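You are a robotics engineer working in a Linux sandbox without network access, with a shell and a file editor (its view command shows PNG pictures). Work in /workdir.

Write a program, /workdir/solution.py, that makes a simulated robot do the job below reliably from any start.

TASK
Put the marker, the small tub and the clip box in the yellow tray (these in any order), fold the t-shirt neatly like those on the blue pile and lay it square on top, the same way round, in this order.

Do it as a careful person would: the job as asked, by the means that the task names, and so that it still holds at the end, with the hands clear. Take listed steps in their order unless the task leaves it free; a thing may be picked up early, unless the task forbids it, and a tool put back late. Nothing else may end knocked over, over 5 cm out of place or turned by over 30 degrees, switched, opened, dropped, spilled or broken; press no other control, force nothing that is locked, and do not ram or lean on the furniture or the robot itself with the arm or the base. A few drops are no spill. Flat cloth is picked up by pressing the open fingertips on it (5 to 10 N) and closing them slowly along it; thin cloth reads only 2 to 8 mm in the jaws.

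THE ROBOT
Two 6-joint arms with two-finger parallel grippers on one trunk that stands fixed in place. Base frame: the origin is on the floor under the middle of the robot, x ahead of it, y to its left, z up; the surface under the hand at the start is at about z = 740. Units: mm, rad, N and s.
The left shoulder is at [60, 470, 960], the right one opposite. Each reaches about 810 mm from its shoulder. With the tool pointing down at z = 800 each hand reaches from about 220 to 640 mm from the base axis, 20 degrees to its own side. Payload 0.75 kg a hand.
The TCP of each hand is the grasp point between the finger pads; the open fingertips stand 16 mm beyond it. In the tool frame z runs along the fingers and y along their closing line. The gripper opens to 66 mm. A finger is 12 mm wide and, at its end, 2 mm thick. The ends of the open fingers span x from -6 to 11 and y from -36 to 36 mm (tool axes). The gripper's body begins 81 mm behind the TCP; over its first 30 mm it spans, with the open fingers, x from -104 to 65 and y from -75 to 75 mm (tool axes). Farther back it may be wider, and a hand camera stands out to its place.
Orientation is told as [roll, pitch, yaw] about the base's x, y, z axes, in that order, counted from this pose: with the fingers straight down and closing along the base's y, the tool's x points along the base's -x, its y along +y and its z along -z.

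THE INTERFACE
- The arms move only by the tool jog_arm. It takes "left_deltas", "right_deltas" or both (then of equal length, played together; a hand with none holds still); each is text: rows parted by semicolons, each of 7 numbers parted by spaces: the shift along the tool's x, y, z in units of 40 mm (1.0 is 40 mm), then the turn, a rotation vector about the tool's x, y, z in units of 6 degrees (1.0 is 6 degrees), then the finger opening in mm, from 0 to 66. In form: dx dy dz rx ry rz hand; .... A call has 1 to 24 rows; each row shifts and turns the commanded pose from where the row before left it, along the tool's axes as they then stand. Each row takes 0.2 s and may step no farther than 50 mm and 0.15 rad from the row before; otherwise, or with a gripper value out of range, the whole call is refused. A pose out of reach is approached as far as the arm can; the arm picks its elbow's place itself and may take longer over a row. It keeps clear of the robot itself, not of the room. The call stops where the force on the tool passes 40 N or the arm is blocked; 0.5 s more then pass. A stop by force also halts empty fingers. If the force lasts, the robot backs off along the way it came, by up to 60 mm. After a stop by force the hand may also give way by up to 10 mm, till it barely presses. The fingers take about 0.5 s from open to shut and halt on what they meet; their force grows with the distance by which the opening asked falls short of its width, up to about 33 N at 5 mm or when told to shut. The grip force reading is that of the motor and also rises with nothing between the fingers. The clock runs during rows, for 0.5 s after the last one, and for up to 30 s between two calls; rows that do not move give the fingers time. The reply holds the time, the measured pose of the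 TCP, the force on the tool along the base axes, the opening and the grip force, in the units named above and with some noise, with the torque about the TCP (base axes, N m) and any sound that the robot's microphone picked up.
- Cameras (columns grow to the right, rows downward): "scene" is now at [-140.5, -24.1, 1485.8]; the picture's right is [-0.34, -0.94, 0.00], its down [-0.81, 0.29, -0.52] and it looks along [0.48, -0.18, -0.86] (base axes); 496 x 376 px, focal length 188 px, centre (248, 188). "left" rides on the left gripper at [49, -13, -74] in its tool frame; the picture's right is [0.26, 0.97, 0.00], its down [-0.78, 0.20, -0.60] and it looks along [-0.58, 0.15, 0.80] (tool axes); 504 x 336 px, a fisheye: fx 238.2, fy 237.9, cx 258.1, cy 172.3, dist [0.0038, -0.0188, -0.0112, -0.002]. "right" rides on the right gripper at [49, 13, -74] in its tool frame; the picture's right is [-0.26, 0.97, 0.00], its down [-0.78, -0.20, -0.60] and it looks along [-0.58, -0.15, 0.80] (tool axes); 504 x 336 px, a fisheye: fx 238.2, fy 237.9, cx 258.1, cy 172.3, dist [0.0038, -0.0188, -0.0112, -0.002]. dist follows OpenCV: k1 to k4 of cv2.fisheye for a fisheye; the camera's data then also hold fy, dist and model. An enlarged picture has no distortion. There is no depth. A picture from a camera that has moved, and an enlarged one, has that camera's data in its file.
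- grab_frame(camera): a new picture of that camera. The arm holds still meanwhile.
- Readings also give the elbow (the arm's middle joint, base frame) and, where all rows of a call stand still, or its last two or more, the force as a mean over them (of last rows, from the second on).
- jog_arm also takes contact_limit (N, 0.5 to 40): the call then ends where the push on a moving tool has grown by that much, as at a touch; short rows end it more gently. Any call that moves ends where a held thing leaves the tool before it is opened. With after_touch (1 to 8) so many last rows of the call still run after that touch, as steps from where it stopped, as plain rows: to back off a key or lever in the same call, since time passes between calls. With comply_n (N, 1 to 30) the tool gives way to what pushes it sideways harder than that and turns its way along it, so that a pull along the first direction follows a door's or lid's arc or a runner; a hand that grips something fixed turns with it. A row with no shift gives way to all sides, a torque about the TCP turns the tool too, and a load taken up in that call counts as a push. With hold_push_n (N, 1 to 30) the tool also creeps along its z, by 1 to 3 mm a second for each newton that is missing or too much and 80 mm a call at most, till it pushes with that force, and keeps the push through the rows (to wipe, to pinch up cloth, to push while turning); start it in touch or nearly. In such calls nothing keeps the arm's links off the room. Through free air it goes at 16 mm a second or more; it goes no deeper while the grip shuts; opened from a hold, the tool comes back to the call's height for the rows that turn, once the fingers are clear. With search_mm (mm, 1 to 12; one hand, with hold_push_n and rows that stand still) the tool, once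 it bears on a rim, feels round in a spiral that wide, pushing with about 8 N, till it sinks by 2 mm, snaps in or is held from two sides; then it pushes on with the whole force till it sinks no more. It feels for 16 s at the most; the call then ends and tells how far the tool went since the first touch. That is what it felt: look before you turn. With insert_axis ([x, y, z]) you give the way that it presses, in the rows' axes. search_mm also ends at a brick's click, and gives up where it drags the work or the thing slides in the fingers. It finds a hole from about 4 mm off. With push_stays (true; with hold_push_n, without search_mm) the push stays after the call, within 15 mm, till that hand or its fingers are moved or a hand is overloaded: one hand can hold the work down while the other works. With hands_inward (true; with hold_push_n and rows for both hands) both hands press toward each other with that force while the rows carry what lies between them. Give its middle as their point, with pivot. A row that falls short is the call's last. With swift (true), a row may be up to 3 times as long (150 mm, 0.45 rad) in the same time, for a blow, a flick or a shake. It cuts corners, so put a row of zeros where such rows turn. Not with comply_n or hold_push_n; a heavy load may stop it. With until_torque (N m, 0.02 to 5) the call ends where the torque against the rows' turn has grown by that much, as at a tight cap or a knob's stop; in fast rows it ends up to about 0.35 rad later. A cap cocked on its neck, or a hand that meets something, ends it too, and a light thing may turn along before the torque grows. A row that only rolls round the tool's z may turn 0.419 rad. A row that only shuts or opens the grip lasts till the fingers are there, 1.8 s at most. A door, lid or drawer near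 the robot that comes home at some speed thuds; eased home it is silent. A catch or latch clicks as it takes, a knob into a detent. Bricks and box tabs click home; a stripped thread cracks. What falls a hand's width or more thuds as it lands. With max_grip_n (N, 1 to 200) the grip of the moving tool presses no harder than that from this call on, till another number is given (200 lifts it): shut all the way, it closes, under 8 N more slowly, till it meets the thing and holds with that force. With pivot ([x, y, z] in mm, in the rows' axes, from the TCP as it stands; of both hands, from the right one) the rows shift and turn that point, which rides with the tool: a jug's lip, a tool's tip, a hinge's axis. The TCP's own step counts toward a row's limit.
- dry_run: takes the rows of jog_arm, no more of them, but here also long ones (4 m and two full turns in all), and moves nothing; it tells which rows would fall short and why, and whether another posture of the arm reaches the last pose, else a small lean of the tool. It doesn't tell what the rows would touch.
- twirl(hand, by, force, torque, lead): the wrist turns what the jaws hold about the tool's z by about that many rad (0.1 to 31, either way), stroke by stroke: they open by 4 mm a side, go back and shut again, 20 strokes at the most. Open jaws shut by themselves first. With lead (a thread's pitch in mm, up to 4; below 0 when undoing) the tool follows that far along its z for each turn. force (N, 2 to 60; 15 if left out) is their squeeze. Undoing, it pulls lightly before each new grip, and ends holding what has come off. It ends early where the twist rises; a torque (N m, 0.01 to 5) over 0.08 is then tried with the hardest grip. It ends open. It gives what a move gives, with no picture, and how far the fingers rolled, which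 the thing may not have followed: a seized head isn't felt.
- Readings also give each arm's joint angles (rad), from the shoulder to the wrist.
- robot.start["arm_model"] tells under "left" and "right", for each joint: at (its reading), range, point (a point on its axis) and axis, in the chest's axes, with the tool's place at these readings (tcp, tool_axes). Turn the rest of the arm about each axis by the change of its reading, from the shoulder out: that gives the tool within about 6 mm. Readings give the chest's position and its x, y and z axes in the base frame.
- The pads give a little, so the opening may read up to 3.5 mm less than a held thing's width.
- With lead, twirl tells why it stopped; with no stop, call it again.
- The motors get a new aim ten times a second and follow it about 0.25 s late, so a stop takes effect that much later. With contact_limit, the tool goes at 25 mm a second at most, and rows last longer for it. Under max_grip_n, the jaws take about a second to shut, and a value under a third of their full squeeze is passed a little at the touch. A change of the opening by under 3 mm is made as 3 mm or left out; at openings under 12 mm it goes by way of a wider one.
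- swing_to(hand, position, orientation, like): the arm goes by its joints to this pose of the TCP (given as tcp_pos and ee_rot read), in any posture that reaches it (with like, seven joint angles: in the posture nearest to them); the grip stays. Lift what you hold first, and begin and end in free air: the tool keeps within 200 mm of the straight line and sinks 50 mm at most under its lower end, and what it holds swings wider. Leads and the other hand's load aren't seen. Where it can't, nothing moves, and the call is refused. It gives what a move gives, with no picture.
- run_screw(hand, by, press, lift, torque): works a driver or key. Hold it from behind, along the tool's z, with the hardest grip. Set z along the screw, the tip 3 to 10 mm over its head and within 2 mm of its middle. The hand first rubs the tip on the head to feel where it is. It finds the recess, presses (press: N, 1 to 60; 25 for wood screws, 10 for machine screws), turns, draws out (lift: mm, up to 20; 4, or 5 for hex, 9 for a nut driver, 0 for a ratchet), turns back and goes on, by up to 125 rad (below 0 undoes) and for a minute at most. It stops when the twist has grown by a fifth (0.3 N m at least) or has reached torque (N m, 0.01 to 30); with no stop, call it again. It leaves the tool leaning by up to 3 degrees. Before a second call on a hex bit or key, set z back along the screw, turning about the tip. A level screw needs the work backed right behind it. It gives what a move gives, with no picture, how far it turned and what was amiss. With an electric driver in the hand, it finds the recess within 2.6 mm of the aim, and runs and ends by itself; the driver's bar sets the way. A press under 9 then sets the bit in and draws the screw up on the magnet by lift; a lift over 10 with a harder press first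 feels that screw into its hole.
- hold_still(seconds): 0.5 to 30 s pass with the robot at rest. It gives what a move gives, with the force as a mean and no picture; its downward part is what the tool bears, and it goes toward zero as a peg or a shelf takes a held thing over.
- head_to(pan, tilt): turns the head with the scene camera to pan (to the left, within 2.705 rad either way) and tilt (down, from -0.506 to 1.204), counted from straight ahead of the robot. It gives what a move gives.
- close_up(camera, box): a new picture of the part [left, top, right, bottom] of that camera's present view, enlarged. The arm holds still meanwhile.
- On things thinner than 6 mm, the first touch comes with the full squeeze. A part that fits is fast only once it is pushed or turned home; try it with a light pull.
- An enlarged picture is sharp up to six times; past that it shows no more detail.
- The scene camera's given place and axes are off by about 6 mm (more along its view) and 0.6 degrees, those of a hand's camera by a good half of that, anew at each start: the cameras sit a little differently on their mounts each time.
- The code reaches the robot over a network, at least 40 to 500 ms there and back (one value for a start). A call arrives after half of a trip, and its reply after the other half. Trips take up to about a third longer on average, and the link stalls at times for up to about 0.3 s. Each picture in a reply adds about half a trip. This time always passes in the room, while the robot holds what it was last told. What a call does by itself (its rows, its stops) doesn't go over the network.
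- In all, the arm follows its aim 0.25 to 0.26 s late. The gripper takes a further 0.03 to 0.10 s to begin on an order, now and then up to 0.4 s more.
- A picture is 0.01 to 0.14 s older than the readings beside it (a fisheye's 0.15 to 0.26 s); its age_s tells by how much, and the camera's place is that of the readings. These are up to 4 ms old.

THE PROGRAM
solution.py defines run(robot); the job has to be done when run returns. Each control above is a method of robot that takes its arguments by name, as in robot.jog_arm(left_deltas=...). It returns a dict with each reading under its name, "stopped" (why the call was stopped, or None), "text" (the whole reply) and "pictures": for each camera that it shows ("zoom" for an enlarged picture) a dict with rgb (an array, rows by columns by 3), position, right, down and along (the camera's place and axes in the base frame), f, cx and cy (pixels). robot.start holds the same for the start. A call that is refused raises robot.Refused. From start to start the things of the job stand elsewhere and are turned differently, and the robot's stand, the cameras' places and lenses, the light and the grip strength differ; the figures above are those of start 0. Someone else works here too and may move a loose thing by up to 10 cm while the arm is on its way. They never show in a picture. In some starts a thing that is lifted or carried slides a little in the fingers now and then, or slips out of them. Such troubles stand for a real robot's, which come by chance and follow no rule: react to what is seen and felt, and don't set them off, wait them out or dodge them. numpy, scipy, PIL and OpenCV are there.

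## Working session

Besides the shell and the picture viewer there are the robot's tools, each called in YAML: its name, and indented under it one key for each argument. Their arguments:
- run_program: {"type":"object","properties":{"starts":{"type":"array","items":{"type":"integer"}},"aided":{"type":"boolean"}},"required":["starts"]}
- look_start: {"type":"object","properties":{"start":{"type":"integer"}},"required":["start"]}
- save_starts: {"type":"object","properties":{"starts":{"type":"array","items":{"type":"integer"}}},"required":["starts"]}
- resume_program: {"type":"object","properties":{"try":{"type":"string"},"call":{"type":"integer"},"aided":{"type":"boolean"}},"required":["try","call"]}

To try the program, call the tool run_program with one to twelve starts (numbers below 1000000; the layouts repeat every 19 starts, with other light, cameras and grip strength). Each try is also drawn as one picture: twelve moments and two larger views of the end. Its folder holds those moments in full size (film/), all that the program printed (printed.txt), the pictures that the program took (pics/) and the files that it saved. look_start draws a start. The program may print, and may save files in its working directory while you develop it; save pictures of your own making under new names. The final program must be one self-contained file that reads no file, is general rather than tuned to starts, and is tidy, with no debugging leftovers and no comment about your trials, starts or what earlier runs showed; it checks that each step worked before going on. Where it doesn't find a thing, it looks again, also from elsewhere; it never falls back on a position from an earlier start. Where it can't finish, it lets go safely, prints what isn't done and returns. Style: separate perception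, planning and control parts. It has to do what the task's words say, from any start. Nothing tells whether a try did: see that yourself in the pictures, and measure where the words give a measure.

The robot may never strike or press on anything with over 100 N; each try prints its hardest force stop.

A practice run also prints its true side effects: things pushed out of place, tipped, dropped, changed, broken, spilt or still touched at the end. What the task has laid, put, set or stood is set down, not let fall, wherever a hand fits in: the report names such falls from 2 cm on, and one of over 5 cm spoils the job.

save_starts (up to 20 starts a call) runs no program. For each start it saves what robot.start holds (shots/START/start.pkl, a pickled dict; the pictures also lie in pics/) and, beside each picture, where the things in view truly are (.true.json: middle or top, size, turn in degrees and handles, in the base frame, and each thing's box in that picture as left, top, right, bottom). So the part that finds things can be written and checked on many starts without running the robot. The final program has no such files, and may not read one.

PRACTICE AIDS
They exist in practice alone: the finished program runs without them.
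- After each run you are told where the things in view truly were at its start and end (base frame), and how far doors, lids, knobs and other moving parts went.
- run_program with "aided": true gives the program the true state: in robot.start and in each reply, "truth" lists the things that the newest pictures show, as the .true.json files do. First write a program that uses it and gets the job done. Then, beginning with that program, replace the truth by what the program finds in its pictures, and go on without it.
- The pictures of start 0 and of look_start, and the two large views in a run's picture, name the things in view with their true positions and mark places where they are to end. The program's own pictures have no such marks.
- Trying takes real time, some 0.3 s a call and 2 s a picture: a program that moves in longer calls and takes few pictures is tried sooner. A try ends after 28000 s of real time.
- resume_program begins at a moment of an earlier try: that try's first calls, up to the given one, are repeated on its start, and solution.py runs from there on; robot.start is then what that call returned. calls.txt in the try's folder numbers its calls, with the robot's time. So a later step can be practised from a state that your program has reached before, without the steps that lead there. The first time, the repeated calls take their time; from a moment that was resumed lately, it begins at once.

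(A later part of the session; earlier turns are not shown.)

View /workdir/tmp/b.png

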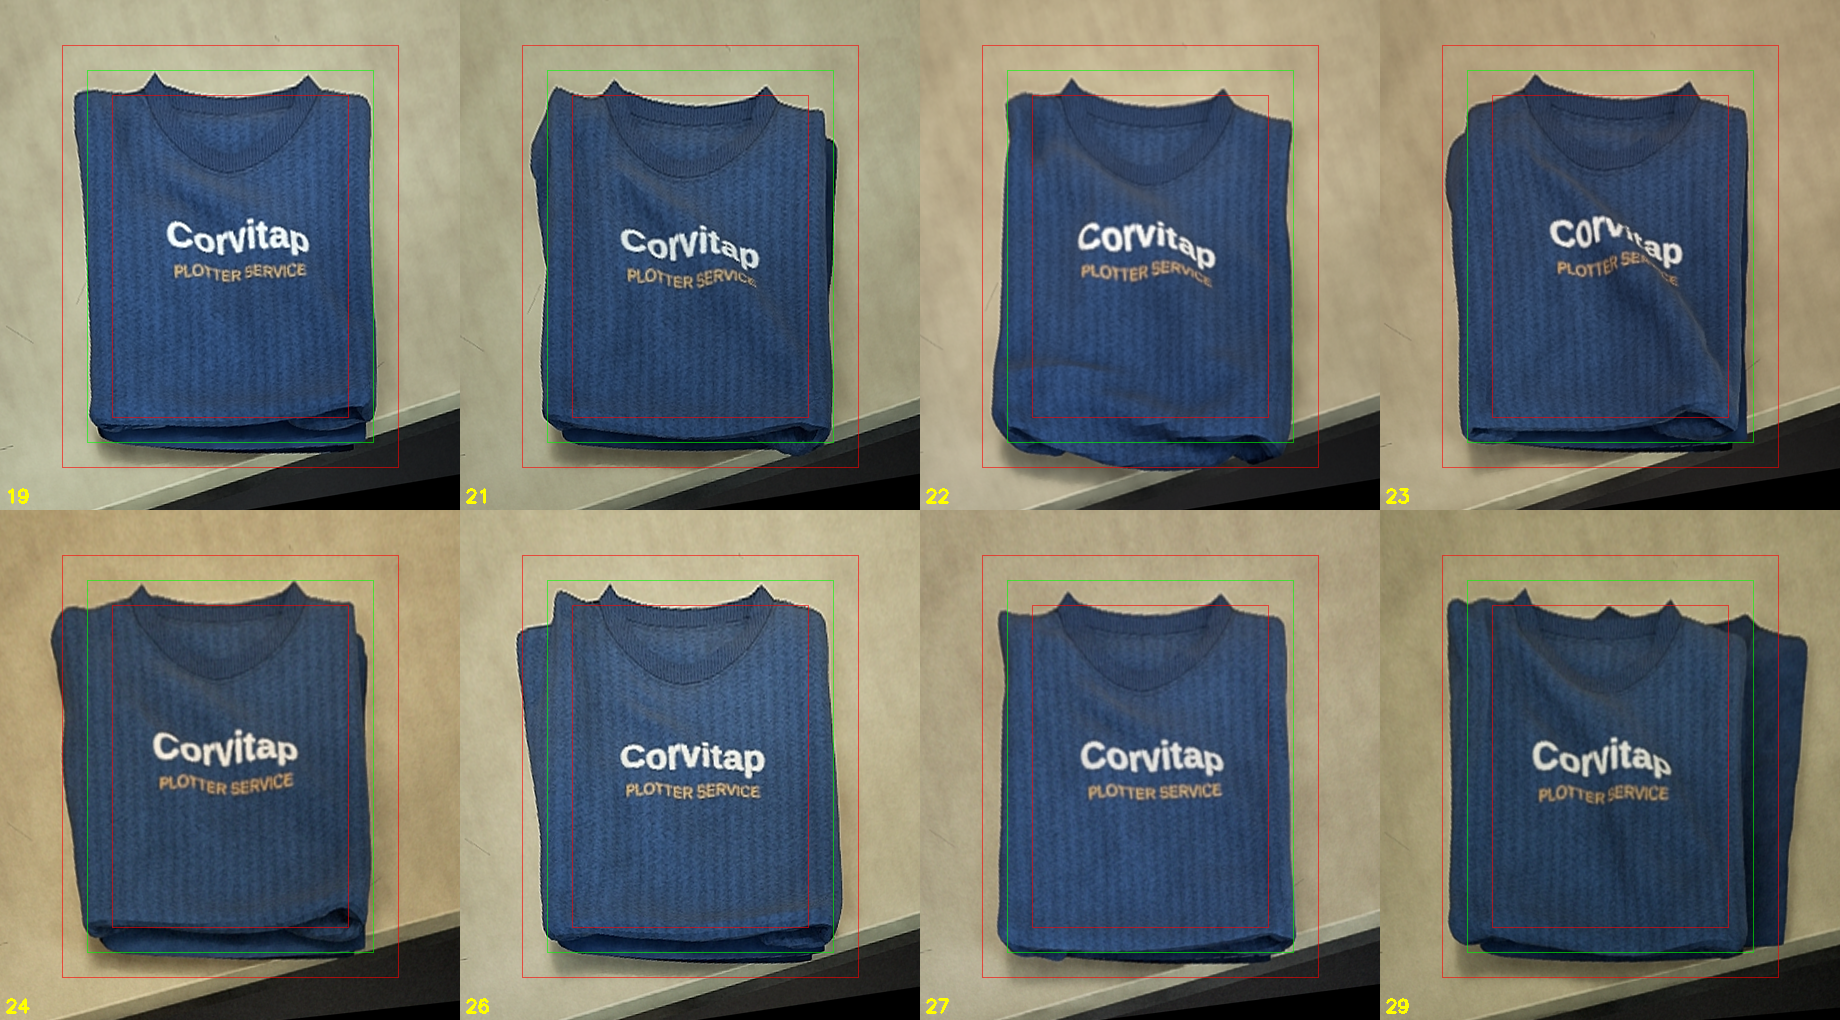

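```bash
cd /workdir && wc -l p/*.py && cat p/a_base.py p/b_see.py
```

```text
  139 p/a_base.py
   59 p/b1_things.py
   89 p/b2_cloth.py
  212 p/b_see.py
   73 p/c1_things.py
  134 p/c2_shirt.py
  108 p/c_plan.py
  255 p/d_ctl.py
  380 p/e_steps.py
   88 p/x_dbg.py
   33 p/x_probe.py
   21 p/x_var.py
 1591 total
"""Puts three small things in a tray, folds a t-shirt and lays it on the pile.

Units are mm and degrees, in the base frame.  A hand's place is that of its fingertips.
"""
from contextlib import suppress
from dataclasses import dataclass, replace

import cv2
import numpy as np
from scipy import ndimage
from scipy.optimize import least_squares
from scipy.spatial.transform import Rotation
from scipy.stats import theilslopes

LEFT, RIGHT = HANDS = ('left', 'right')
SIDE = {LEFT: 1, RIGHT: -1}
TABLE = 740.0
TABLE_FRONT, TABLE_BACK, TABLE_LEFT, TABLE_RIGHT = 240.0, 930.0, 545.0, -1000.0

UPPER_ARM, FOREARM, WRIST_TO_TCP, TCP_TO_TIP = 305.9, 300.0, 200.0, 16.0
UPPER_ARM_BEND = 0.1974
SHOULDER = {hand: np.array([60.0, 470.0 * SIDE[hand], 960.0]) for hand in HANDS}
TOOL_DOWN = np.diag([-1.0, 1.0, -1.0])
OPEN = 66.0


class Failure(Exception):
    """A step did not work."""


class Mishap(Failure):
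    """The shirt did not behave; beginning anew with it may help."""


# ---------------------------------------------------------------- geometry

def vec(*values):
    return np.array(values, float)


def at(xy, height=0.0):
    """The point that lies height above the table at xy."""
    return vec(xy[0], xy[1], TABLE + height)


def norm(v):
    return np.linalg.norm(v, axis=-1)


def unit(v):
    return v / (norm(v) + 1e-9)


def limited(v, most):
    return v * min(1.0, most / (norm(v) + 1e-9))


def heading(v):
    return np.degrees(np.arctan2(v[1], v[0]))


def toward(angle):
    return vec(np.cos(np.radians(angle)), np.sin(np.radians(angle)))


def wrap(angle, period=360.0):
    return (angle + period / 2) % period - period / 2


def spin(rotvec):
    """The matrix of a rotation vector given in degrees."""
    return Rotation.from_rotvec(np.radians(rotvec)).as_matrix()


def spin_of(matrix):
    return np.degrees(Rotation.from_matrix(matrix).as_rotvec())


def main_axis(points):
    """The middle of the points, the heading along which they spread most, and their length that way."""
    middle = points.mean(0)
    way = np.linalg.eigh(np.cov(points.T))[1][:, 1]
    return middle, heading(way), np.ptp(points @ way)


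class Frame:
    """Places on a flat thing: v runs against its heading (down a shirt, from the collar), u across it to the left."""

    def __init__(self, origin, angle):
        self.origin, self.angle = np.asarray(origin, float), angle
        self.axes = np.array([toward(angle + 90), -toward(angle)])

    def place(self, uv):
        return self.origin + np.asarray(uv, float) @ self.axes

    def local(self, xy):
        return (np.asarray(xy, float)[..., :2] - self.origin) @ self.axes.T

    def moved(self, uv, turn=0.0):
        return Frame(self.place(uv), self.angle + turn)

    def near(self, other, distance, turn, period=360.0):
        return norm(self.origin - other.origin) < distance and abs(wrap(self.angle - other.angle, period)) < turn


def azimuth(hand, point):
    return heading(np.asarray(point)[:2] - SHOULDER[hand][:2])


def arm_angles(hand, wrist):
    """Distance of the wrist from the shoulder, the shoulder's angle and the forearm's direction."""
    offset = wrist - SHOULDER[hand]
    radius, distance = norm(offset[..., :2]), norm(offset)
    span = np.clip(distance, 20.0, UPPER_ARM + FOREARM - 0.1)
    slope = np.arctan2(radius, offset[..., 2])
    at_shoulder = np.arccos((UPPER_ARM ** 2 + span ** 2 - FOREARM ** 2) / (2 * UPPER_ARM * span))
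    at_wrist = np.arccos((FOREARM ** 2 + span ** 2 - UPPER_ARM ** 2) / (2 * FOREARM * span))
    level = np.sin(slope + at_wrist) / np.maximum(radius, 1.0)
    forearm = np.stack([offset[..., 0] * level, offset[..., 1] * level, np.cos(slope + at_wrist)], -1)
    return distance, slope - at_shoulder - UPPER_ARM_BEND, forearm


def joint_axes(hand, tcp, axes):
    """Direction and a point of each of the six joint axes, from the shoulder out."""
    wrist = tcp - WRIST_TO_TCP * axes[:, 2]
    forearm = arm_angles(hand, wrist)[2]
    across = vec(*toward(azimuth(hand, wrist) + 90), 0)
    return [(vec(0, 0, 1), SHOULDER[hand]), (across, SHOULDER[hand]), (across, wrist - FOREARM * forearm),
            (forearm, wrist), (unit(np.cross(forearm, axes[:, 2])), wrist), (axes[:, 2], wrist)]


def arm_error(joints, error):
    """The motion (matrix, shift) from the read to the true tool, for six joint offsets and a shift."""
    matrix, shift = np.eye(3), error[6:9].copy()
    for turn, (_, point) in zip(spin([axis * offset for (axis, _), offset in zip(joints, error)]), joints):
        shift += matrix @ (point - turn @ point)
        matrix = matrix @ turn
    return matrix, shift


# ---------------------------------------------------------------- perception: cameras

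class Camera:
    """A picture with the place and lens of the camera that took it."""

    def __init__(self, picture):
        self.rgb = np.ascontiguousarray(picture['rgb'])
        self.position = np.array(picture['position'], float)
        self.axes = np.array([picture[key] for key in ('right', 'down', 'along')], float).T
        self.focal = vec(picture['f'], picture.get('fy', picture['f']))
        self.centre = vec(picture['cx'], picture['cy'])
        self.fisheye = picture['dist'] if picture.get('model') == 'fisheye' else None

    def placed(self, position, axes):
        other = object.__new__(Camera)
        other.__dict__.update(self.__dict__, position=position, axes=axes)
        return other

    def remounted(self, error):
        """The camera turned and shifted along its own axes."""
        return self.placed(self.position + self.axes @ error[3:6], self.axes @ spin(error[:3]))

    def carried(self, matrix, shift):
        return self.placed(matrix @ self.position + shift, matrix @ self.axes)

    def local(self, points):
        return (points - self.position) @ self.axes

    def project(self, points):
        local = self.local(points)
        flat, depth = local[..., :2], local[..., 2]
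        if self.fisheye is None:
            scale, seen = 1 / np.maximum(depth, 1.0), depth > 1
        else:
            radius = norm(flat) + 1e-9
            angle = np.arctan2(radius, depth)
            scale, seen = angle * np.polyval([*self.fisheye[::-1], 1], angle ** 2) / radius, angle < 1.0
        return np.where(seen[..., None], self.centre + self.focal * flat * scale[..., None], -99.0)

    def hit(self, rays, z=TABLE):
        """Where rays, given in the camera's axes, meet the level z."""
        rays = rays @ self.axes.T
        return (self.position + rays * ((z - self.position[2]) / rays[..., 2:]))[..., :2]


class Map:
    """A grid over a part of the table, for views from above: rows run along -x, columns along -y."""

    def __init__(self, x_range, y_range, step):
        self.corner, self.step = vec(x_range[1], y_range[1]), step
        self.xy = np.stack(np.meshgrid(np.arange(x_range[1], x_range[0], -step),
                                       np.arange(y_range[1], y_range[0], -step), indexing='ij'), -1)

    def sample(self, camera, image, z=TABLE):
        """The image laid onto the level z, and where it covers the grid."""
        pixel = camera.project(np.dstack([self.xy, np.full(self.xy.shape[:2], z)])).astype(np.float32) - 0.5
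        covered = np.all((pixel > 1) & (pixel < vec(*image.shape[1::-1]) - 2), -1)
        return cv2.remap(image, pixel, None, cv2.INTER_LINEAR), covered

    def view(self, cameras, z=TABLE):
        out = np.zeros(self.xy.shape[:2] + (3,), np.uint8)
        for camera in cameras:
            image, covered = self.sample(camera, camera.rgb, z)
            out[covered] = image[covered]
        return out

    def place(self, cells):
        """xy of cells given as OpenCV points (column, row)."""
        return self.corner - self.step * np.asarray(cells, float)[..., ::-1]

    def cell(self, xy):
        return ((self.corner - np.asarray(xy)[..., :2]) / self.step)[..., ::-1]

    def read(self, image, xy):
        return ndimage.map_coordinates(image, np.moveaxis(self.cell(xy), -1, 0)[::-1], float, order=1, mode='nearest')


def channels(rgb):
    return np.moveaxis(rgb.astype(np.float32), -1, 0)


def is_table(rgb):
    r, g, b = channels(cv2.GaussianBlur(rgb, (0, 0), 1))
    return (g > 70) & (b < 1.02 * g) & (b > 0.5 * g) & (r < 1.3 * g) & (r > 0.75 * g)


def is_blue(rgb):
    r, g, b = channels(rgb)
    return ((b - r) > 0.12 * (b + r + 20)) & (b > 1.08 * g)


def is_dark(rgb):
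    return (rgb.max(-1) < 60) & (np.ptp(rgb, axis=-1) < 18)


def blobs(mask, least=1):
    """The connected parts of a mask that have at least so many cells, the largest first."""
    _, labels, stats, _ = cv2.connectedComponentsWithStats(mask.astype(np.uint8))
    areas = stats[1:, cv2.CC_STAT_AREA]
    return [labels == k + 1 for k in np.argsort(-areas) if areas[k] >= least]


def outline(grid, blob):
    contours = cv2.findContours(blob.astype(np.uint8), cv2.RETR_EXTERNAL, cv2.CHAIN_APPROX_NONE)[0]
    return grid.place(max(contours, key=len)[:, 0])


# ---------------------------------------------------------------- perception: calibration

class Calibration:
    """Finds the offsets of the joints and the camera mounts from the grain of the table top,
    which the hands' cameras and the scene camera see alike."""

    PATCH = 22
    SCENE_SPREAD = [0.4] * 3 + [4.5] * 3
    ARM_SPREAD = [1, 1, 1, 3, 3, 3] + [10, 10, 3] + [0.25] * 3 + [2.5] * 3

    def __init__(self):
        self.scene = np.zeros(6)
        self.arm = {hand: np.zeros(9) for hand in HANDS}
        self.mount = {hand: np.zeros(6) for hand in HANDS}
        self.grid = Map((TABLE_FRONT + 10, 900), (-985, 510), 1.5)

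    def tool_error(self, hand, tcp, axes):
        return arm_error(joint_axes(hand, tcp, axes), self.arm[hand])

    def grain(self, camera):
        brightness = np.log(camera.rgb[..., :2].mean(-1, dtype=np.float32) + 10)
        bare = cv2.erode(is_table(camera.rgb).astype(np.float32), np.ones((7, 7)))
        both, covered = self.grid.sample(camera, np.dstack([brightness, bare]))
        weight = (covered & (both[..., 1] > 0.9)).astype(np.float32)
        if camera.fisheye is not None:
            weight *= norm(self.grid.xy - camera.position[:2]) < 2 * (camera.position[2] - TABLE)
        fine, coarse = (cv2.GaussianBlur(both[..., 0] * weight, (0, 0), sigma)
                        / (cv2.GaussianBlur(weight, (0, 0), sigma) + 1e-4) for sigma in (1.3, 6))
        return np.clip(fine - coarse, -0.03, 0.03) * weight, weight

    def match(self, camera, reference, search):
        """Rays of the camera to patches of the table, and the patches' places in the reference."""
        grain, weight = self.grain(camera)
        half, margin = self.PATCH, self.PATCH + search
        usable = cv2.blur(weight * reference[1], (2 * half, 2 * half)) > 0.8
        rays, places = [], []
        for row in range(margin, grain.shape[0] - margin, half):
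            for col in range(margin, grain.shape[1] - margin, half):
                if not usable[row, col]:
                    continue
                score = cv2.matchTemplate(reference[0][row - margin:row + margin, col - margin:col + margin],
                                          grain[row - half:row + half, col - half:col + half], cv2.TM_CCOEFF_NORMED)
                _, best, _, (u, v) = cv2.minMaxLoc(score)
                if best > 0.35 and 0 < u < 2 * search and 0 < v < 2 * search:
                    fine = [(a - c) / (2 * (a - 2 * b + c) - 1e-9) for a, b, c in (score[v, u - 1:u + 2], score[v - 1:v + 2, u])]
                    rays.append(camera.local(at(self.grid.xy[row, col])))
                    places.append(self.grid.place(vec(col + u, row + v) - search + fine))
        return np.array(rays), np.array(places)

    def refine(self, camera, reference, error):
        """Matches from coarse to fine; gives the camera's error and the rays and places that agree with it."""
        for search, tolerances in ((24, (10, 3, 1.5)), (8, (1.5,)), (4, (1.5,))):
            rays, places = self.match(camera.remounted(error), reference, search)
            if len(rays) < 10:
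                return error, [], []
            for tolerance in tolerances:
                error = least_squares(lambda e: np.r_[(camera.remounted(e).hit(rays) - places).ravel(), e[:3] / 5, e[3:] / 15],
                                      error, loss='cauchy', f_scale=tolerance).x
        agree = norm(camera.remounted(error).hit(rays) - places) < 2.5
        agree &= agree.mean() >= 0.7
        return error, rays[agree], places[agree]

    def register(self, camera, reference, likely):
        """The best match from the likely error of the camera or, if that is poor, from others round it."""
        best = likely, [], []
        for guess in [likely] + [vec(*(6 * toward(angle)), 0, 0, 0, 0) for angle in range(0, 360, 60)]:
            best = max(best, self.refine(camera, reference, guess), key=lambda found: len(found[1]))
            if len(best[1]) >= 45:
                break
        return best

    def solve(self, scene_views, shots):
        """shots: (hand, read TCP, read tool axes, camera).  Tells whether there was enough to go by."""
        reference = np.zeros((2,) + self.grid.xy.shape[:2], np.float32)
        for view in scene_views:
            seen = np.array(self.grain(view))
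            reference = np.where(seen[1] > 0, seen, reference)
        scene, pairs, likely = scene_views[0], [], {hand: np.zeros(6) for hand in HANDS}
        for hand, tcp, axes, camera in shots:
            error, rays, places = self.register(camera, reference, likely[hand])
            if len(rays) >= 30:
                likely[hand] = error
                pairs.append((hand, joint_axes(hand, tcp, axes), camera, rays, scene.local(np.c_[places, np.full(len(places), TABLE)])))
        if any(sum(pair[0] == hand for pair in pairs) < 3 for hand in HANDS):
            return False
        spread = vec(*self.SCENE_SPREAD, *self.ARM_SPREAD, *self.ARM_SPREAD)
        usual = {hand: vec(450, 300 * SIDE[hand], 800) for hand in HANDS}

        def misfit(values):
            self.scene = values[:6]
            self.arm = {LEFT: values[6:15], RIGHT: values[21:30]}
            self.mount = {LEFT: values[15:21], RIGHT: values[30:36]}
            true_scene, out = scene.remounted(self.scene), [values / spread]
            for hand, joints, camera, rays, scene_rays in pairs:
                true = camera.remounted(self.mount[hand]).carried(*arm_error(joints, self.arm[hand]))
                out.append((true.hit(rays) - true_scene.hit(scene_rays)).ravel() / 2.5)
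            for hand, tcp in usual.items():
                matrix, shift = self.tool_error(hand, tcp, TOOL_DOWN)
                out.append((matrix @ tcp + shift - tcp) * vec(0.3, 0.3, 1.5))
            return np.concatenate(out)

        misfit(least_squares(misfit, np.zeros(len(spread)), loss='soft_l1', x_scale=spread, ftol=1e-4).x)
        return True
```

```bash
cd /workdir && cat p/b1_things.py p/b2_cloth.py
```

```text
# ---------------------------------------------------------------- perception: the tray and the small things

@dataclass(frozen=True)
class Kind:
    """A thing known by the hue of its coloured part: a block with round corners, longest along u."""
    name: str
    hues: tuple
    size: tuple
    corner: float
    heights: tuple

    def coloured(self, rgb):
        hue, saturation, value = channels(cv2.cvtColor(rgb.astype(np.float32), cv2.COLOR_RGB2HSV))
        return ((hue - self.hues[0]) % 360 < self.hues[1] - self.hues[0]) & (saturation > 0.62) & (value > 30)

    def distance(self, frame, xy):
        """How far the points lie outside the thing."""
        beyond = abs(frame.local(xy)) - vec(*self.size) / 2 + self.corner
        return norm(np.maximum(beyond, 0)) + np.minimum(beyond.max(-1), 0) - self.corner

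    def extent(self, frame, eye, level):
        """How far the thing, seen from eye against the level, extends in each of the compass directions."""
        own = abs(COMPASS @ frame.axes.T) @ (vec(*self.size) / 2 - self.corner) + self.corner
        scales = (eye[2] - level) / (eye[2] - TABLE - vec(*self.heights))
        return COMPASS @ eye[:2] + np.outer(scales, COMPASS @ (frame.origin - eye[:2]) + own).max(0)


COMPASS = toward(np.arange(0.0, 360.0, 10.0)).T
TRAY = Kind('tray', (33, 58), (220, 150), 10, (2, 30))
TUB = Kind('small tub', (100, 165), (50, 50), 25, (36, 47))
BOX = Kind('clip box', (9, 31), (70, 45), 1, (1, 28))
MARKER = Kind('marker', (-15, 8), (118, 14), 3, (3, 16))


def locate(kind, camera):
    """The frame of the thing in this picture, or None."""
    grid, level = Map((TABLE_FRONT - 30, TABLE_BACK), (-350, TABLE_LEFT + 50), 1.0), TABLE + np.mean(kind.heights)
    layers, covered = grid.sample(camera, np.dstack([kind.coloured(camera.rgb), is_dark(camera.rgb)]).astype(np.float32), level)
    hidden = cv2.dilate((~covered | (layers[..., 1] > 0.5)).astype(np.uint8), np.ones((7, 7)))
    mask = cv2.morphologyEx((covered & (layers[..., 0] > 0.5)).astype(np.uint8), cv2.MORPH_OPEN, np.ones((3, 3)))
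    best, least = None, 5.0
    for blob in blobs(cv2.morphologyEx(mask, cv2.MORPH_CLOSE, np.ones((9, 9))), 0.25 * np.prod(kind.size))[:3]:
        points = outline(grid, blob)
        outermost = points[np.argmax(points @ COMPASS.T, 0)]
        extent, cut_off = np.sum(outermost * COMPASS, 1) + 0.5, grid.read(hidden, outermost) > 0.5

        def misfit(values):
            x, y, angle, swell = values
            excess = kind.extent(Frame((x, y), angle), camera.position, level) + swell - extent
            return np.r_[np.where(cut_off & (excess > 0), 0.03 * excess, excess), swell, swell]

        middle, long_way, _ = main_axis(grid.xy[blob])
        fit = least_squares(misfit, vec(*middle, long_way + 90, 0), loss='cauchy', f_scale=2.5)
        error = np.percentile(abs(fit.fun), 70) + 0.5 * abs(fit.x[3])
        if error < least and cut_off.mean() < 0.6:
            best, least = Frame(fit.x[:2], wrap(fit.x[2], 180)), error
    return best


# ---------------------------------------------------------------- perception: cloth

def edge_points(*lines):
    """Points along lines of (u, v) corners that run round the cloth with u growing at the collar,
    and the directions into the cloth."""
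    points, inward = [], []
    for line in lines:
        for a, b in zip(np.array(line, float), np.array(line[1:], float)):
            count = max(int(norm(b - a) / 6), 1)
            points += list(a + np.outer(np.arange(count) + 0.5, b - a) / count)
            inward += [unit(vec(a[1] - b[1], b[0] - a[0]))] * count
    return np.array(points), np.array(inward)


SHIRT_LENGTH = 681.0
SHOULDER_LINE = [(0, 23), (45, 17), (77, 0), (86, 17), (170, 48)]
NECK = edge_points([(-u, v) for u, v in SHOULDER_LINE[::-1]], SHOULDER_LINE)
PRINT_LENGTH, PRINT_PLACE, PRINT_SLANT = 143.0, vec(-3.5, 189), 1.6
PILE_HALF, PILE_LENGTH, PILE_HEIGHT = 143.0, 372.0, 39.0
TABLE_MAP = Map((170, TABLE_BACK), (TABLE_RIGHT, TABLE_LEFT + 25), 1.25)


def find_prints(grid, rgb):
    """The frames, with their origin between the collar's tips, of all shirts whose chest print lies flat in view."""
    red, _, blue = channels(rgb)
    cloth = is_blue(rgb)
    if not cloth.any():
        return []
    ink = ndimage.binary_fill_holes(cloth) & ~cloth & (red > 1.3 * np.median(red[cloth]))
    white, orange = ink & (blue > 0.85 * red), ink & (blue < 0.75 * red)
    gap = np.ones((int(11 / grid.step),) * 2)
    frames = []
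    for word in blobs(cv2.morphologyEx(white.astype(np.uint8), cv2.MORPH_CLOSE, gap), 1200 / grid.step ** 2):
        middle, along, length = main_axis(grid.xy[word & white & (red > 0.6 * np.percentile(red[word & white], 90))])
        frame = Frame(middle, along + 90)
        small_print = frame.local(grid.xy[orange])
        small_print = small_print[norm(small_print) < 70]
        if abs(length - PRINT_LENGTH) < 30 and len(small_print):
            frames.append(Frame(middle, wrap(frame.angle + PRINT_SLANT + 180 * (np.median(small_print[:, 1]) < 0))).moved(-PRINT_PLACE))
    return frames


class Cloth:
    """The outline of the largest piece of blue cloth in a view from above."""

    def __init__(self, grid, rgb, ignore=False):
        self.grid = grid
        parts = blobs(is_blue(rgb) & ~np.asarray(ignore), 10000 / grid.step ** 2)
        if not parts:
            raise Failure('the t-shirt is not to be seen')
        self.mask = ndimage.binary_fill_holes(parts[0])
        self.depth = grid.step * (ndimage.distance_transform_edt(self.mask) - ndimage.distance_transform_edt(~self.mask)
                                  - self.mask + 0.5)

    def inside(self, xy):
        """How far inside the outline the points lie."""
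        return self.grid.read(self.depth, np.atleast_2d(xy))

    def fit(self, edge, rough):
        """The frame near the rough one in which the edge lies on the outline, and the share of the edge that does."""
        def frame(values):
            return rough.moved(PRINT_PLACE + values[:2], values[2]).moved(-PRINT_PLACE)

        fit = least_squares(lambda values: np.r_[self.inside(frame(values).place(edge[0])), values * vec(0.7, 0.1, 1.5)],
                            np.zeros(3), loss='cauchy', f_scale=4)
        return frame(fit.x), np.mean(abs(fit.fun[:-3]) < 6)

    def end(self, frame, starts, way):
        """For each start (u, v), how far the cloth goes on from there in the direction way of the frame."""
        steps = np.arange(0.0, 600.0)
        return np.array([steps[np.argmax(self.inside(frame.place(start + np.outer(steps, way))) < 0)] for start in starts])

    def lower_edge(self, shirt):
        """The straight line that gives v along the cloth's lower edge for each u of the shirt's frame."""
        across = np.arange(-140.0, 141.0, 20.0)
        return np.poly1d(theilslopes(200 + self.end(shirt, [(u, 200) for u in across], (0, 1)), across, method='joint')[:2])

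    def outermost_hold(self, direction, opening):
        """The place farthest out in the direction where both open fingertips stand on the cloth, and the hand's yaw."""
        places = self.grid.xy[(self.depth > 9) & (self.depth < 60) & (self.grid.xy[..., 0] > TABLE_FRONT + 35)]
        best = (-np.inf,)
        for yaw in direction + np.arange(-90.0, 90.0, 5.0):
            spread = opening / 2 * toward(yaw + 90)
            margin = np.minimum(self.inside(places + spread), self.inside(places - spread))
            merit = places @ toward(direction) + 2 * np.minimum(margin, 11)
            best = max(best, (merit.max(), *places[np.argmax(merit)], yaw))
        return vec(*best[1:3]), best[3]
```

```bash
cd /workdir && cat p/c_plan.py p/c1_things.py p/c2_shirt.py
```

```text
# ---------------------------------------------------------------- planning: tool poses

WRIST_REACH = 592.0
UPRIGHT = np.zeros(2)
LEANS = np.arange(-60.0, 130.0, 0.25)


def tool_axes(yaw, tilt):
    """tilt is the direction in which the fingers point away from straight down, as long as the angle."""
    return spin(vec(tilt[1], -tilt[0], 0)) @ spin(vec(0, 0, yaw)) @ TOOL_DOWN


def yaw_and_tilt(axes, near):
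    """The reverse of tool_axes, with the yaw that is nearest to the given one."""
    fingers = axes[:, 2]
    tilt = unit(fingers[:2]) * heading((-fingers[2], norm(fingers[:2])))
    return near - spin_of(tool_axes(near, tilt).T @ axes)[2], tilt


def steepest_tilt(tip):
    """The most that a hand may lean without its body touching the table."""
    return 45 + 0.5 * max(tip[2] - TABLE - 20, 0)


def strain(hand, tip, tilts):
    """For each tilt, by how much the pose is beyond the arm, how straight the wrist is and how stretched the arm."""
    angles = np.radians(norm(tilts)) + 1e-9
    fingers = np.c_[np.radians(tilts) * (np.sin(angles) / angles)[:, None], -np.cos(angles)]
    distance, shoulder, forearm = arm_angles(hand, tip - (WRIST_TO_TCP + TCP_TO_TIP) * fingers)
    outward = toward(azimuth(hand, tip))
    bend = np.subtract(*(np.arctan2(v[:, :2] @ outward, -v[:, 2]) for v in (forearm, fingers)))
    beyond = (np.maximum(distance - WRIST_REACH, 0) + 200 * np.maximum(shoulder - 1.17, 0)
              + 100 * np.maximum(bend - 2.0, 0) + 10 * np.maximum(norm(tilts) - steepest_tilt(tip), 0))
    return beyond, 20 * np.maximum(0.6 - bend, 0), 20 * np.maximum(shoulder - 1.07, 0)


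def nearest_tilt(hand, tip, wanted, way):
    """The tilt that the arm allows, changed from the wanted one along way, and by how much even that is beyond it."""
    tilts = wanted + np.outer(LEANS, way)
    beyond, straight, stretched = strain(hand, tip, tilts)
    best = np.argmin(beyond + straight + stretched * max(1 - norm(wanted) / 15, 0) + 0.1 * abs(LEANS))
    return tilts[best], beyond[best]


def tool_pose(hand, tip, yaw, tilt=UPRIGHT):
    """Tool axes for the fingertips at tip, leaning outward as far as the reach needs it."""
    return tool_axes(yaw, nearest_tilt(hand, tip, tilt, toward(azimuth(hand, tip)))[0])


def level_tilt(hand, tip, yaw, lean=0.0):
    """A tilt about the closing line, which keeps both fingertips level, and by how much it is beyond the arm."""
    way = toward(yaw) * (1 if toward(yaw) @ toward(azimuth(hand, tip)) > 0 else -1)
    return nearest_tilt(hand, tip, lean * way, way)


@dataclass(frozen=True)
class Hold:
    """Where and how a hand pinches cloth."""
    xy: np.ndarray
    yaw: float
    tilt: np.ndarray

    def above(self, height):
        return at(self.xy, height), self.yaw, self.tilt


def level_hold(hand, xy, yaw, lean=0.0):
    """The hold with level fingertips whose yaw and outward lean are nearest to the wanted ones."""
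    tip = at(xy + 8 * toward(azimuth(hand, xy)))
    for turn in sorted(range(-60, 61, 5), key=abs):
        if level_tilt(hand, tip, yaw + turn, lean)[1] < 0.5:
            return Hold(xy, yaw + turn, level_tilt(hand, at(xy), yaw + turn, lean)[0])
    raise Failure('a place on the cloth is out of reach')


def overreach(hand, tip, poses):
    """For each of several tool axes, by how much it is beyond the arm's reach and joints, or too flat for the table."""
    def angle(a, b):
        return np.degrees(np.arccos(np.clip(np.sum(a * b, -1) / (norm(a) * norm(b) + 1e-9), -1, 1)))

    fingers = poses[:, :, 2]
    wrist = tip - (WRIST_TO_TCP + TCP_TO_TIP) * fingers
    distance, shoulder, forearm = arm_angles(hand, wrist)
    hinge, bend = np.cross(forearm, fingers), angle(forearm, fingers)
    excesses = (distance - WRIST_REACH, 200 * (shoulder - 1.15), angle(hinge, np.cross((0, 0, 1), wrist - SHOULDER[hand])) - 95,
                25 - bend, bend - 118, angle(hinge, poses[:, :, 1]) - 160, angle(fingers, vec(0, 0, -1)) - steepest_tilt(tip))
    return np.maximum(excesses, 0).sum(0)


def steady_path(hand, hold, ridge, tips, turns):
    """Way points through the tips for a hand that holds one end of a ridge of cloth, which is turned about the vertical.
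    Where the arm needs it the hand rolls about the ridge; it pitches as little as it can, as that kinks the cloth."""
    roll, pitch = (grid.ravel() for grid in np.meshgrid(np.arange(-100.0, 101, 5), np.arange(-60.0, 61, 5)))
    stands = spin(np.outer(roll, ridge)) @ spin(np.outer(pitch, np.cross(ridge, (0, 0, 1)))) @ tool_axes(hold.yaw, hold.tilt)
    change = 2 * (np.subtract.outer(roll, roll) ** 2 + np.subtract.outer(pitch, pitch) ** 2)
    awkward = 0.1 * roll ** 2 + np.where(pitch > 0, 0.3, 1.0) * pitch ** 2
    total, sources = change[np.argmin(awkward)], []
    for tip, turn in zip(tips, turns):
        ways = total + change
        sources.append(ways.argmin(1))
        total = ways.min(1) + awkward + 300 * overreach(hand, tip, spin(vec(0, 0, turn)) @ stands)
    path, best = [], np.argmin(total)
    for tip, turn, source in zip(tips[::-1], turns[::-1], sources[::-1]):
        path.append((tip, *yaw_and_tilt(spin(vec(0, 0, turn)) @ stands[best], hold.yaw + turn)))
        best = source[best]
    return path[::-1]


# ---------------------------------------------------------------- planning: the tray and the small things

@dataclass(frozen=True)
class Item:
    """How a small thing is taken: its width, the fingertips' height, the jaws' opening, the turns from its length
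    and the shifts along it that a grasp may have, and its place (u, v) in the tray."""
    kind: Kind
    width: float
    height: float
    opening: float
    turns: tuple
    shifts: tuple
    slot: tuple
    rolls: bool = False


ITEMS = (Item(TUB, 49, 16, 66, tuple(range(-90, 90, 10)), (0,), (55, 25)),
         Item(BOX, 44, 6, 64, (0, -8, 8), (0, -12, 12), (-45, 22)),
         Item(MARKER, 17, 4, 42, (0, -10, 10, -20, 20, -30, 30), (0, -15, 15, -30, 30, -45, 45), (0, -40), rolls=True))
TRAY_FLOOR = 4.0
TRAY_HANDLE = (108, 0)
TRAY_ASIDE = Frame((795, 460), 90)


@dataclass(frozen=True)
class Grasp:
    """shift is the grasp's distance from the thing's middle along the yaw; lean is (ahead, to the left)."""
    xy: np.ndarray
    yaw: float
    shift: float
    lean: np.ndarray

    def above(self, height):
        return at(self.xy, height), self.yaw, self.lean[0] * toward(self.yaw) + self.lean[1] * toward(self.yaw + 90)


def plan_grasp(item, frame, others):
    """The grasp of the left hand that is within reach, leans least and keeps clear of the others (kind, frame)."""
    leans = np.stack(np.meshgrid(np.arange(-45.0, 46), np.arange(-40.0, 41)), -1).reshape(-1, 2)
    outward, best = azimuth(LEFT, frame.origin), (np.inf, None)
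    for turn in item.turns:
        yaw = outward + wrap(frame.angle - 90 + turn - outward, 180)
        axes = np.array([toward(yaw), toward(yaw + 90)])
        for shift in item.shifts:
            xy = frame.place((shift, 0))
            fingers = xy + np.outer([-1, 1], axes[1]) * (item.opening / 2 + 4)
            crowding = sum(np.maximum(12 - kind.distance(other, fingers), 0).sum() for kind, other in others)
            beyond, straight, stretched = strain(LEFT, at(xy, item.height), leans @ axes)
            costs = (3 * beyond + straight + stretched + abs(leans) @ (0.05, 0.15 if item.rolls else 0.4) + 2 * crowding
                     + 0.1 * abs(shift) + (0.01 * abs(yaw - outward) if item.kind is TUB else 0.2 * abs(turn)))
            k = np.argmin(costs)
            if costs[k] < best[0] and beyond[k] < 25:
                best = costs[k], Grasp(xy, yaw, np.copysign(shift, (xy - frame.origin) @ axes[0]), leans[k])
    if best[1] is None:
        raise Failure(f'the {item.kind.name} is out of reach')
    return best[1]


def plan_set_down(item, grasp, tray):
    """The hand's pose that sets the thing level in its place in the tray."""
    slot = tray.place(item.slot)
    if item.kind is TUB:
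        yaw = grasp.yaw + azimuth(LEFT, slot) - azimuth(LEFT, grasp.xy)
    else:
        yaw = grasp.yaw + wrap(tray.angle - 90 - grasp.yaw, 180)
    return Grasp(slot + grasp.shift * toward(yaw), yaw, grasp.shift, grasp.lean * (1, not item.rolls))


def lies_in(tray, kind, frame):
    ends = frame.place(np.outer([-1, 1], ((kind.size[0] - kind.size[1]) / 2, 0)))
    return TRAY.distance(tray, ends).max() < 4 - kind.size[1] / 2


# ---------------------------------------------------------------- planning: the shirt and the pile
#
# The shirt is shaken out by a sleeve and a corner of its hem.  Lifted by a line across its middle and drawn over
# the table's edge, it comes to lie with its lower half underneath.  Lifted once more, by a line along one side,
# it is laid on the pile to and fro, which puts both sides and sleeves underneath.  Both hands are needed for
# that, so the pile is drawn between them and pushed back afterwards.

HEAP_DIRECTIONS = {LEFT: 134.0, RIGHT: 188.0}
SMOOTHING_LINES, SMOOTH = (-160.0, 130.0), 18.0
CROSS_HOLDS = {LEFT: vec(-180, 374), RIGHT: vec(190, 359)}
SIDE_LINES = {LEFT: 138.0, RIGHT: 126.0}
HEM_MARGIN, FOLD_MARGIN = 30.0, 32.0
PILE_BETWEEN = Frame((428, -135), -14)
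LIFT = 55.0


def carrying(holds, *legs, stretch=1.0):
    """For each leg, the way points of the hands that hold a ridge of cloth.  A leg is a list of stations:
    the place of the middle between the holds, how far the cloth has been turned, and the height."""
    middle = np.mean([hold.xy for hold in holds.values()], 0)
    stations, ends = [vec(*middle, 0, LIFT)], [0]
    for leg in legs:
        for xy, turn, height in leg:
            way = vec(*xy, turn, height) - stations[-1]
            count = int(np.ceil((norm(way[[0, 1, 3]]) + 2.5 * abs(way[2])) / 60))
            stations += list(stations[-1] + np.outer(np.arange(1, count + 1) / count, way))
        ends.append(len(stations) - 1)
    paths = {}
    for hand, hold in holds.items():
        offset = vec(*(hold.xy - middle), 0)
        tips = [at((x, y), height) + spin(vec(0, 0, turn)) @ offset * stretch for x, y, turn, height in stations[1:]]
        paths[hand] = steady_path(hand, hold, unit(offset), tips, [station[2] for station in stations[1:]])
    return [{hand: path[first:last] for hand, path in paths.items()} for first, last in zip(ends, ends[1:])]


def plan_shaking_holds(cloth):
    """The two tips of the heap."""
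    tips = {hand: cloth.outermost_hold(direction, 56) for hand, direction in HEAP_DIRECTIONS.items()}
    return {hand: level_hold(hand, xy, yaw - 180) for hand, (xy, yaw) in tips.items()}


def plan_shaking(holds):
    """Lifts the shirt clear of the table, lowers it behind the table's front edge and draws it over that."""
    def spread(*stations):
        return {hand: [(at((x, y + SIDE[hand] * 262), height), 0, UPRIGHT) for x, y, height in stations] for hand in HANDS}

    lift = spread((480, -80, 680))
    lift[LEFT].insert(0, (at(holds[LEFT].xy + (10, 45), 210), holds[LEFT].yaw))
    lift[RIGHT].insert(0, (at(holds[RIGHT].xy + (15, 0), 210), 0))
    lower = spread((300, 70, 560), (205, 70, 540), (215, 70, 260), (300, 70, 100))
    draw = {LEFT: [(at((715, 326), 100), 0), (at((728, 326), 35), 0)],
            RIGHT: [(at((663, -187), 70), 0), (at((687, -187), 20), 0)]}
    return lift, lower, draw


def open_hold(hand, shirt, u, v):
    """A hold on the open shirt, moved across it until it is well clear of the table's front edge."""
    xy = shirt.place((u, v))
    xy = xy + shirt.axes[0] * max(TABLE_FRONT + 32 - xy[0], 0) / shirt.axes[0, 0]
    return level_hold(hand, xy, shirt.angle - 90)


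def plan_smoothing(shirt, hem, u):
    """Along the line at u, the left hand keeps the shoulder in place while the right one draws the hem to its full length."""
    shoulder = open_hold(LEFT, shirt, u, 110)
    return [{LEFT: shoulder, RIGHT: open_hold(RIGHT, shirt, u, length - 55)} for length in (hem(u), SHIRT_LENGTH)]


def plan_cross_holds(shirt, hem):
    """Where the open shirt is taken across its middle.  What it lacks of its length lies in wrinkles below the sleeves."""
    return {hand: open_hold(hand, shirt, u, v - 0.9 * (SHIRT_LENGTH - hem(u))) for hand, (u, v) in CROSS_HOLDS.items()}


def plan_cross_fold(holds):
    """Turns the hanging shirt to face the robot, lowers it behind the table's front edge and draws it over that."""
    span = holds[LEFT].xy - holds[RIGHT].xy
    turn, y = 90 - heading(span), 48 + norm(span) / 2
    return carrying(holds, [(holds[RIGHT].xy + span / 2 + (15, 0), 0, 200), ((440, 100), turn - 55, 440), ((330, y), turn - 5, 450),
                            ((240, y), turn, 440)],
                    [((x, y), turn, height) for x, height in ((215, 400), (215, 270), (300, 140), (510, 80), (568, 28))])


def plan_side_holds(shirt, fold):
    """Where the side of the cross-folded shirt is taken: near the fold, and just within the hidden hem.
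    The right hand leans like the left one, to make room for it."""
    level = max(np.clip(2 * fold - SHIRT_LENGTH + HEM_MARGIN, 80, 150), 292 - shirt.place((SIDE_LINES[RIGHT], 0))[0])
    left = level_hold(LEFT, shirt.place((SIDE_LINES[LEFT], fold - FOLD_MARGIN)), shirt.angle - 360)
    lean = np.clip(norm(left.tilt) - 3, 18, 27)
    return {LEFT: left, RIGHT: level_hold(RIGHT, shirt.place((SIDE_LINES[RIGHT], level)), shirt.angle - 172, lean)}


def plan_laying(shirt, fold, holds, pile):
    """Turns the hanging shirt the pile's way round, draws its lower end onto the pile and lays the rest back over that."""
    middle = np.mean([hold.xy for hold in holds.values()], 0)
    level, turn = shirt.local(middle)[1] - fold / 2 - 16, (pile.angle - shirt.angle) % 360

    def over_pile(*places):
        return [(pile.place((u, level)), turn, PILE_HEIGHT + height) for u, height in places]

    return carrying(holds, [(middle + (0, 30), 10, 250), ((430, 100), 50, 430), ((380, 40), 100, 445), ((400, 20), 140, 470)]
                    + over_pile((110, 470)),
                    over_pile((-50, 330), (-185, 305), (-165, 245), (-135, 180), (-70, 130), (15, 85), (90, 52), (121, 32)),
                    stretch=1.02)


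def plan_drawing(pile, goal, grips):
    """Where the hands press on the pile's top, at the grips (u, v), and where they take it."""
    starts, ends = {}, {}
    for hand, grip in grips.items():
        xy = pile.place(grip)
        yaw = azimuth(hand, xy) if len(grips) > 1 else 20
        starts[hand] = Hold(xy, yaw, level_tilt(hand, at(xy, PILE_HEIGHT), yaw)[0])
        ends[hand] = replace(starts[hand], xy=goal.place(grip), yaw=yaw + goal.angle - pile.angle)
    return starts, ends


def plan_push(pile, home, longest):
    """One stroke of two fingertips against the pile's left side: their way points, and where the pile should end.
    The pile moves square to that side, and is steered by where along it they push."""
    gyration, last_stroke, count = 160.0, 180.0, 6
    way = home.origin - pile.origin
    distance, bearing = norm(way), heading(way) + 90
    if distance > last_stroke + 70:
        length, final = min(distance - last_stroke, longest), np.clip(bearing, home.angle - 12, home.angle + 12)
        goal = bearing - np.average([pile.angle - bearing, final - bearing], weights=[length, distance - length])
    else:
        length, goal = distance, np.clip(2 * bearing - pile.angle, home.angle - 19, home.angle + 19)
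    turn = np.clip(goal - pile.angle, -0.2 * length, 0.2 * length)
    poses = [pile]
    for _ in range(count):
        poses.append(poses[-1].moved((0, 0), turn / count / 2).moved((-length / count, 0), turn / count / 2))
    return [pose.moved((PILE_HALF, gyration ** 2 * np.radians(turn) / length)) for pose in poses], poses[-1]
```

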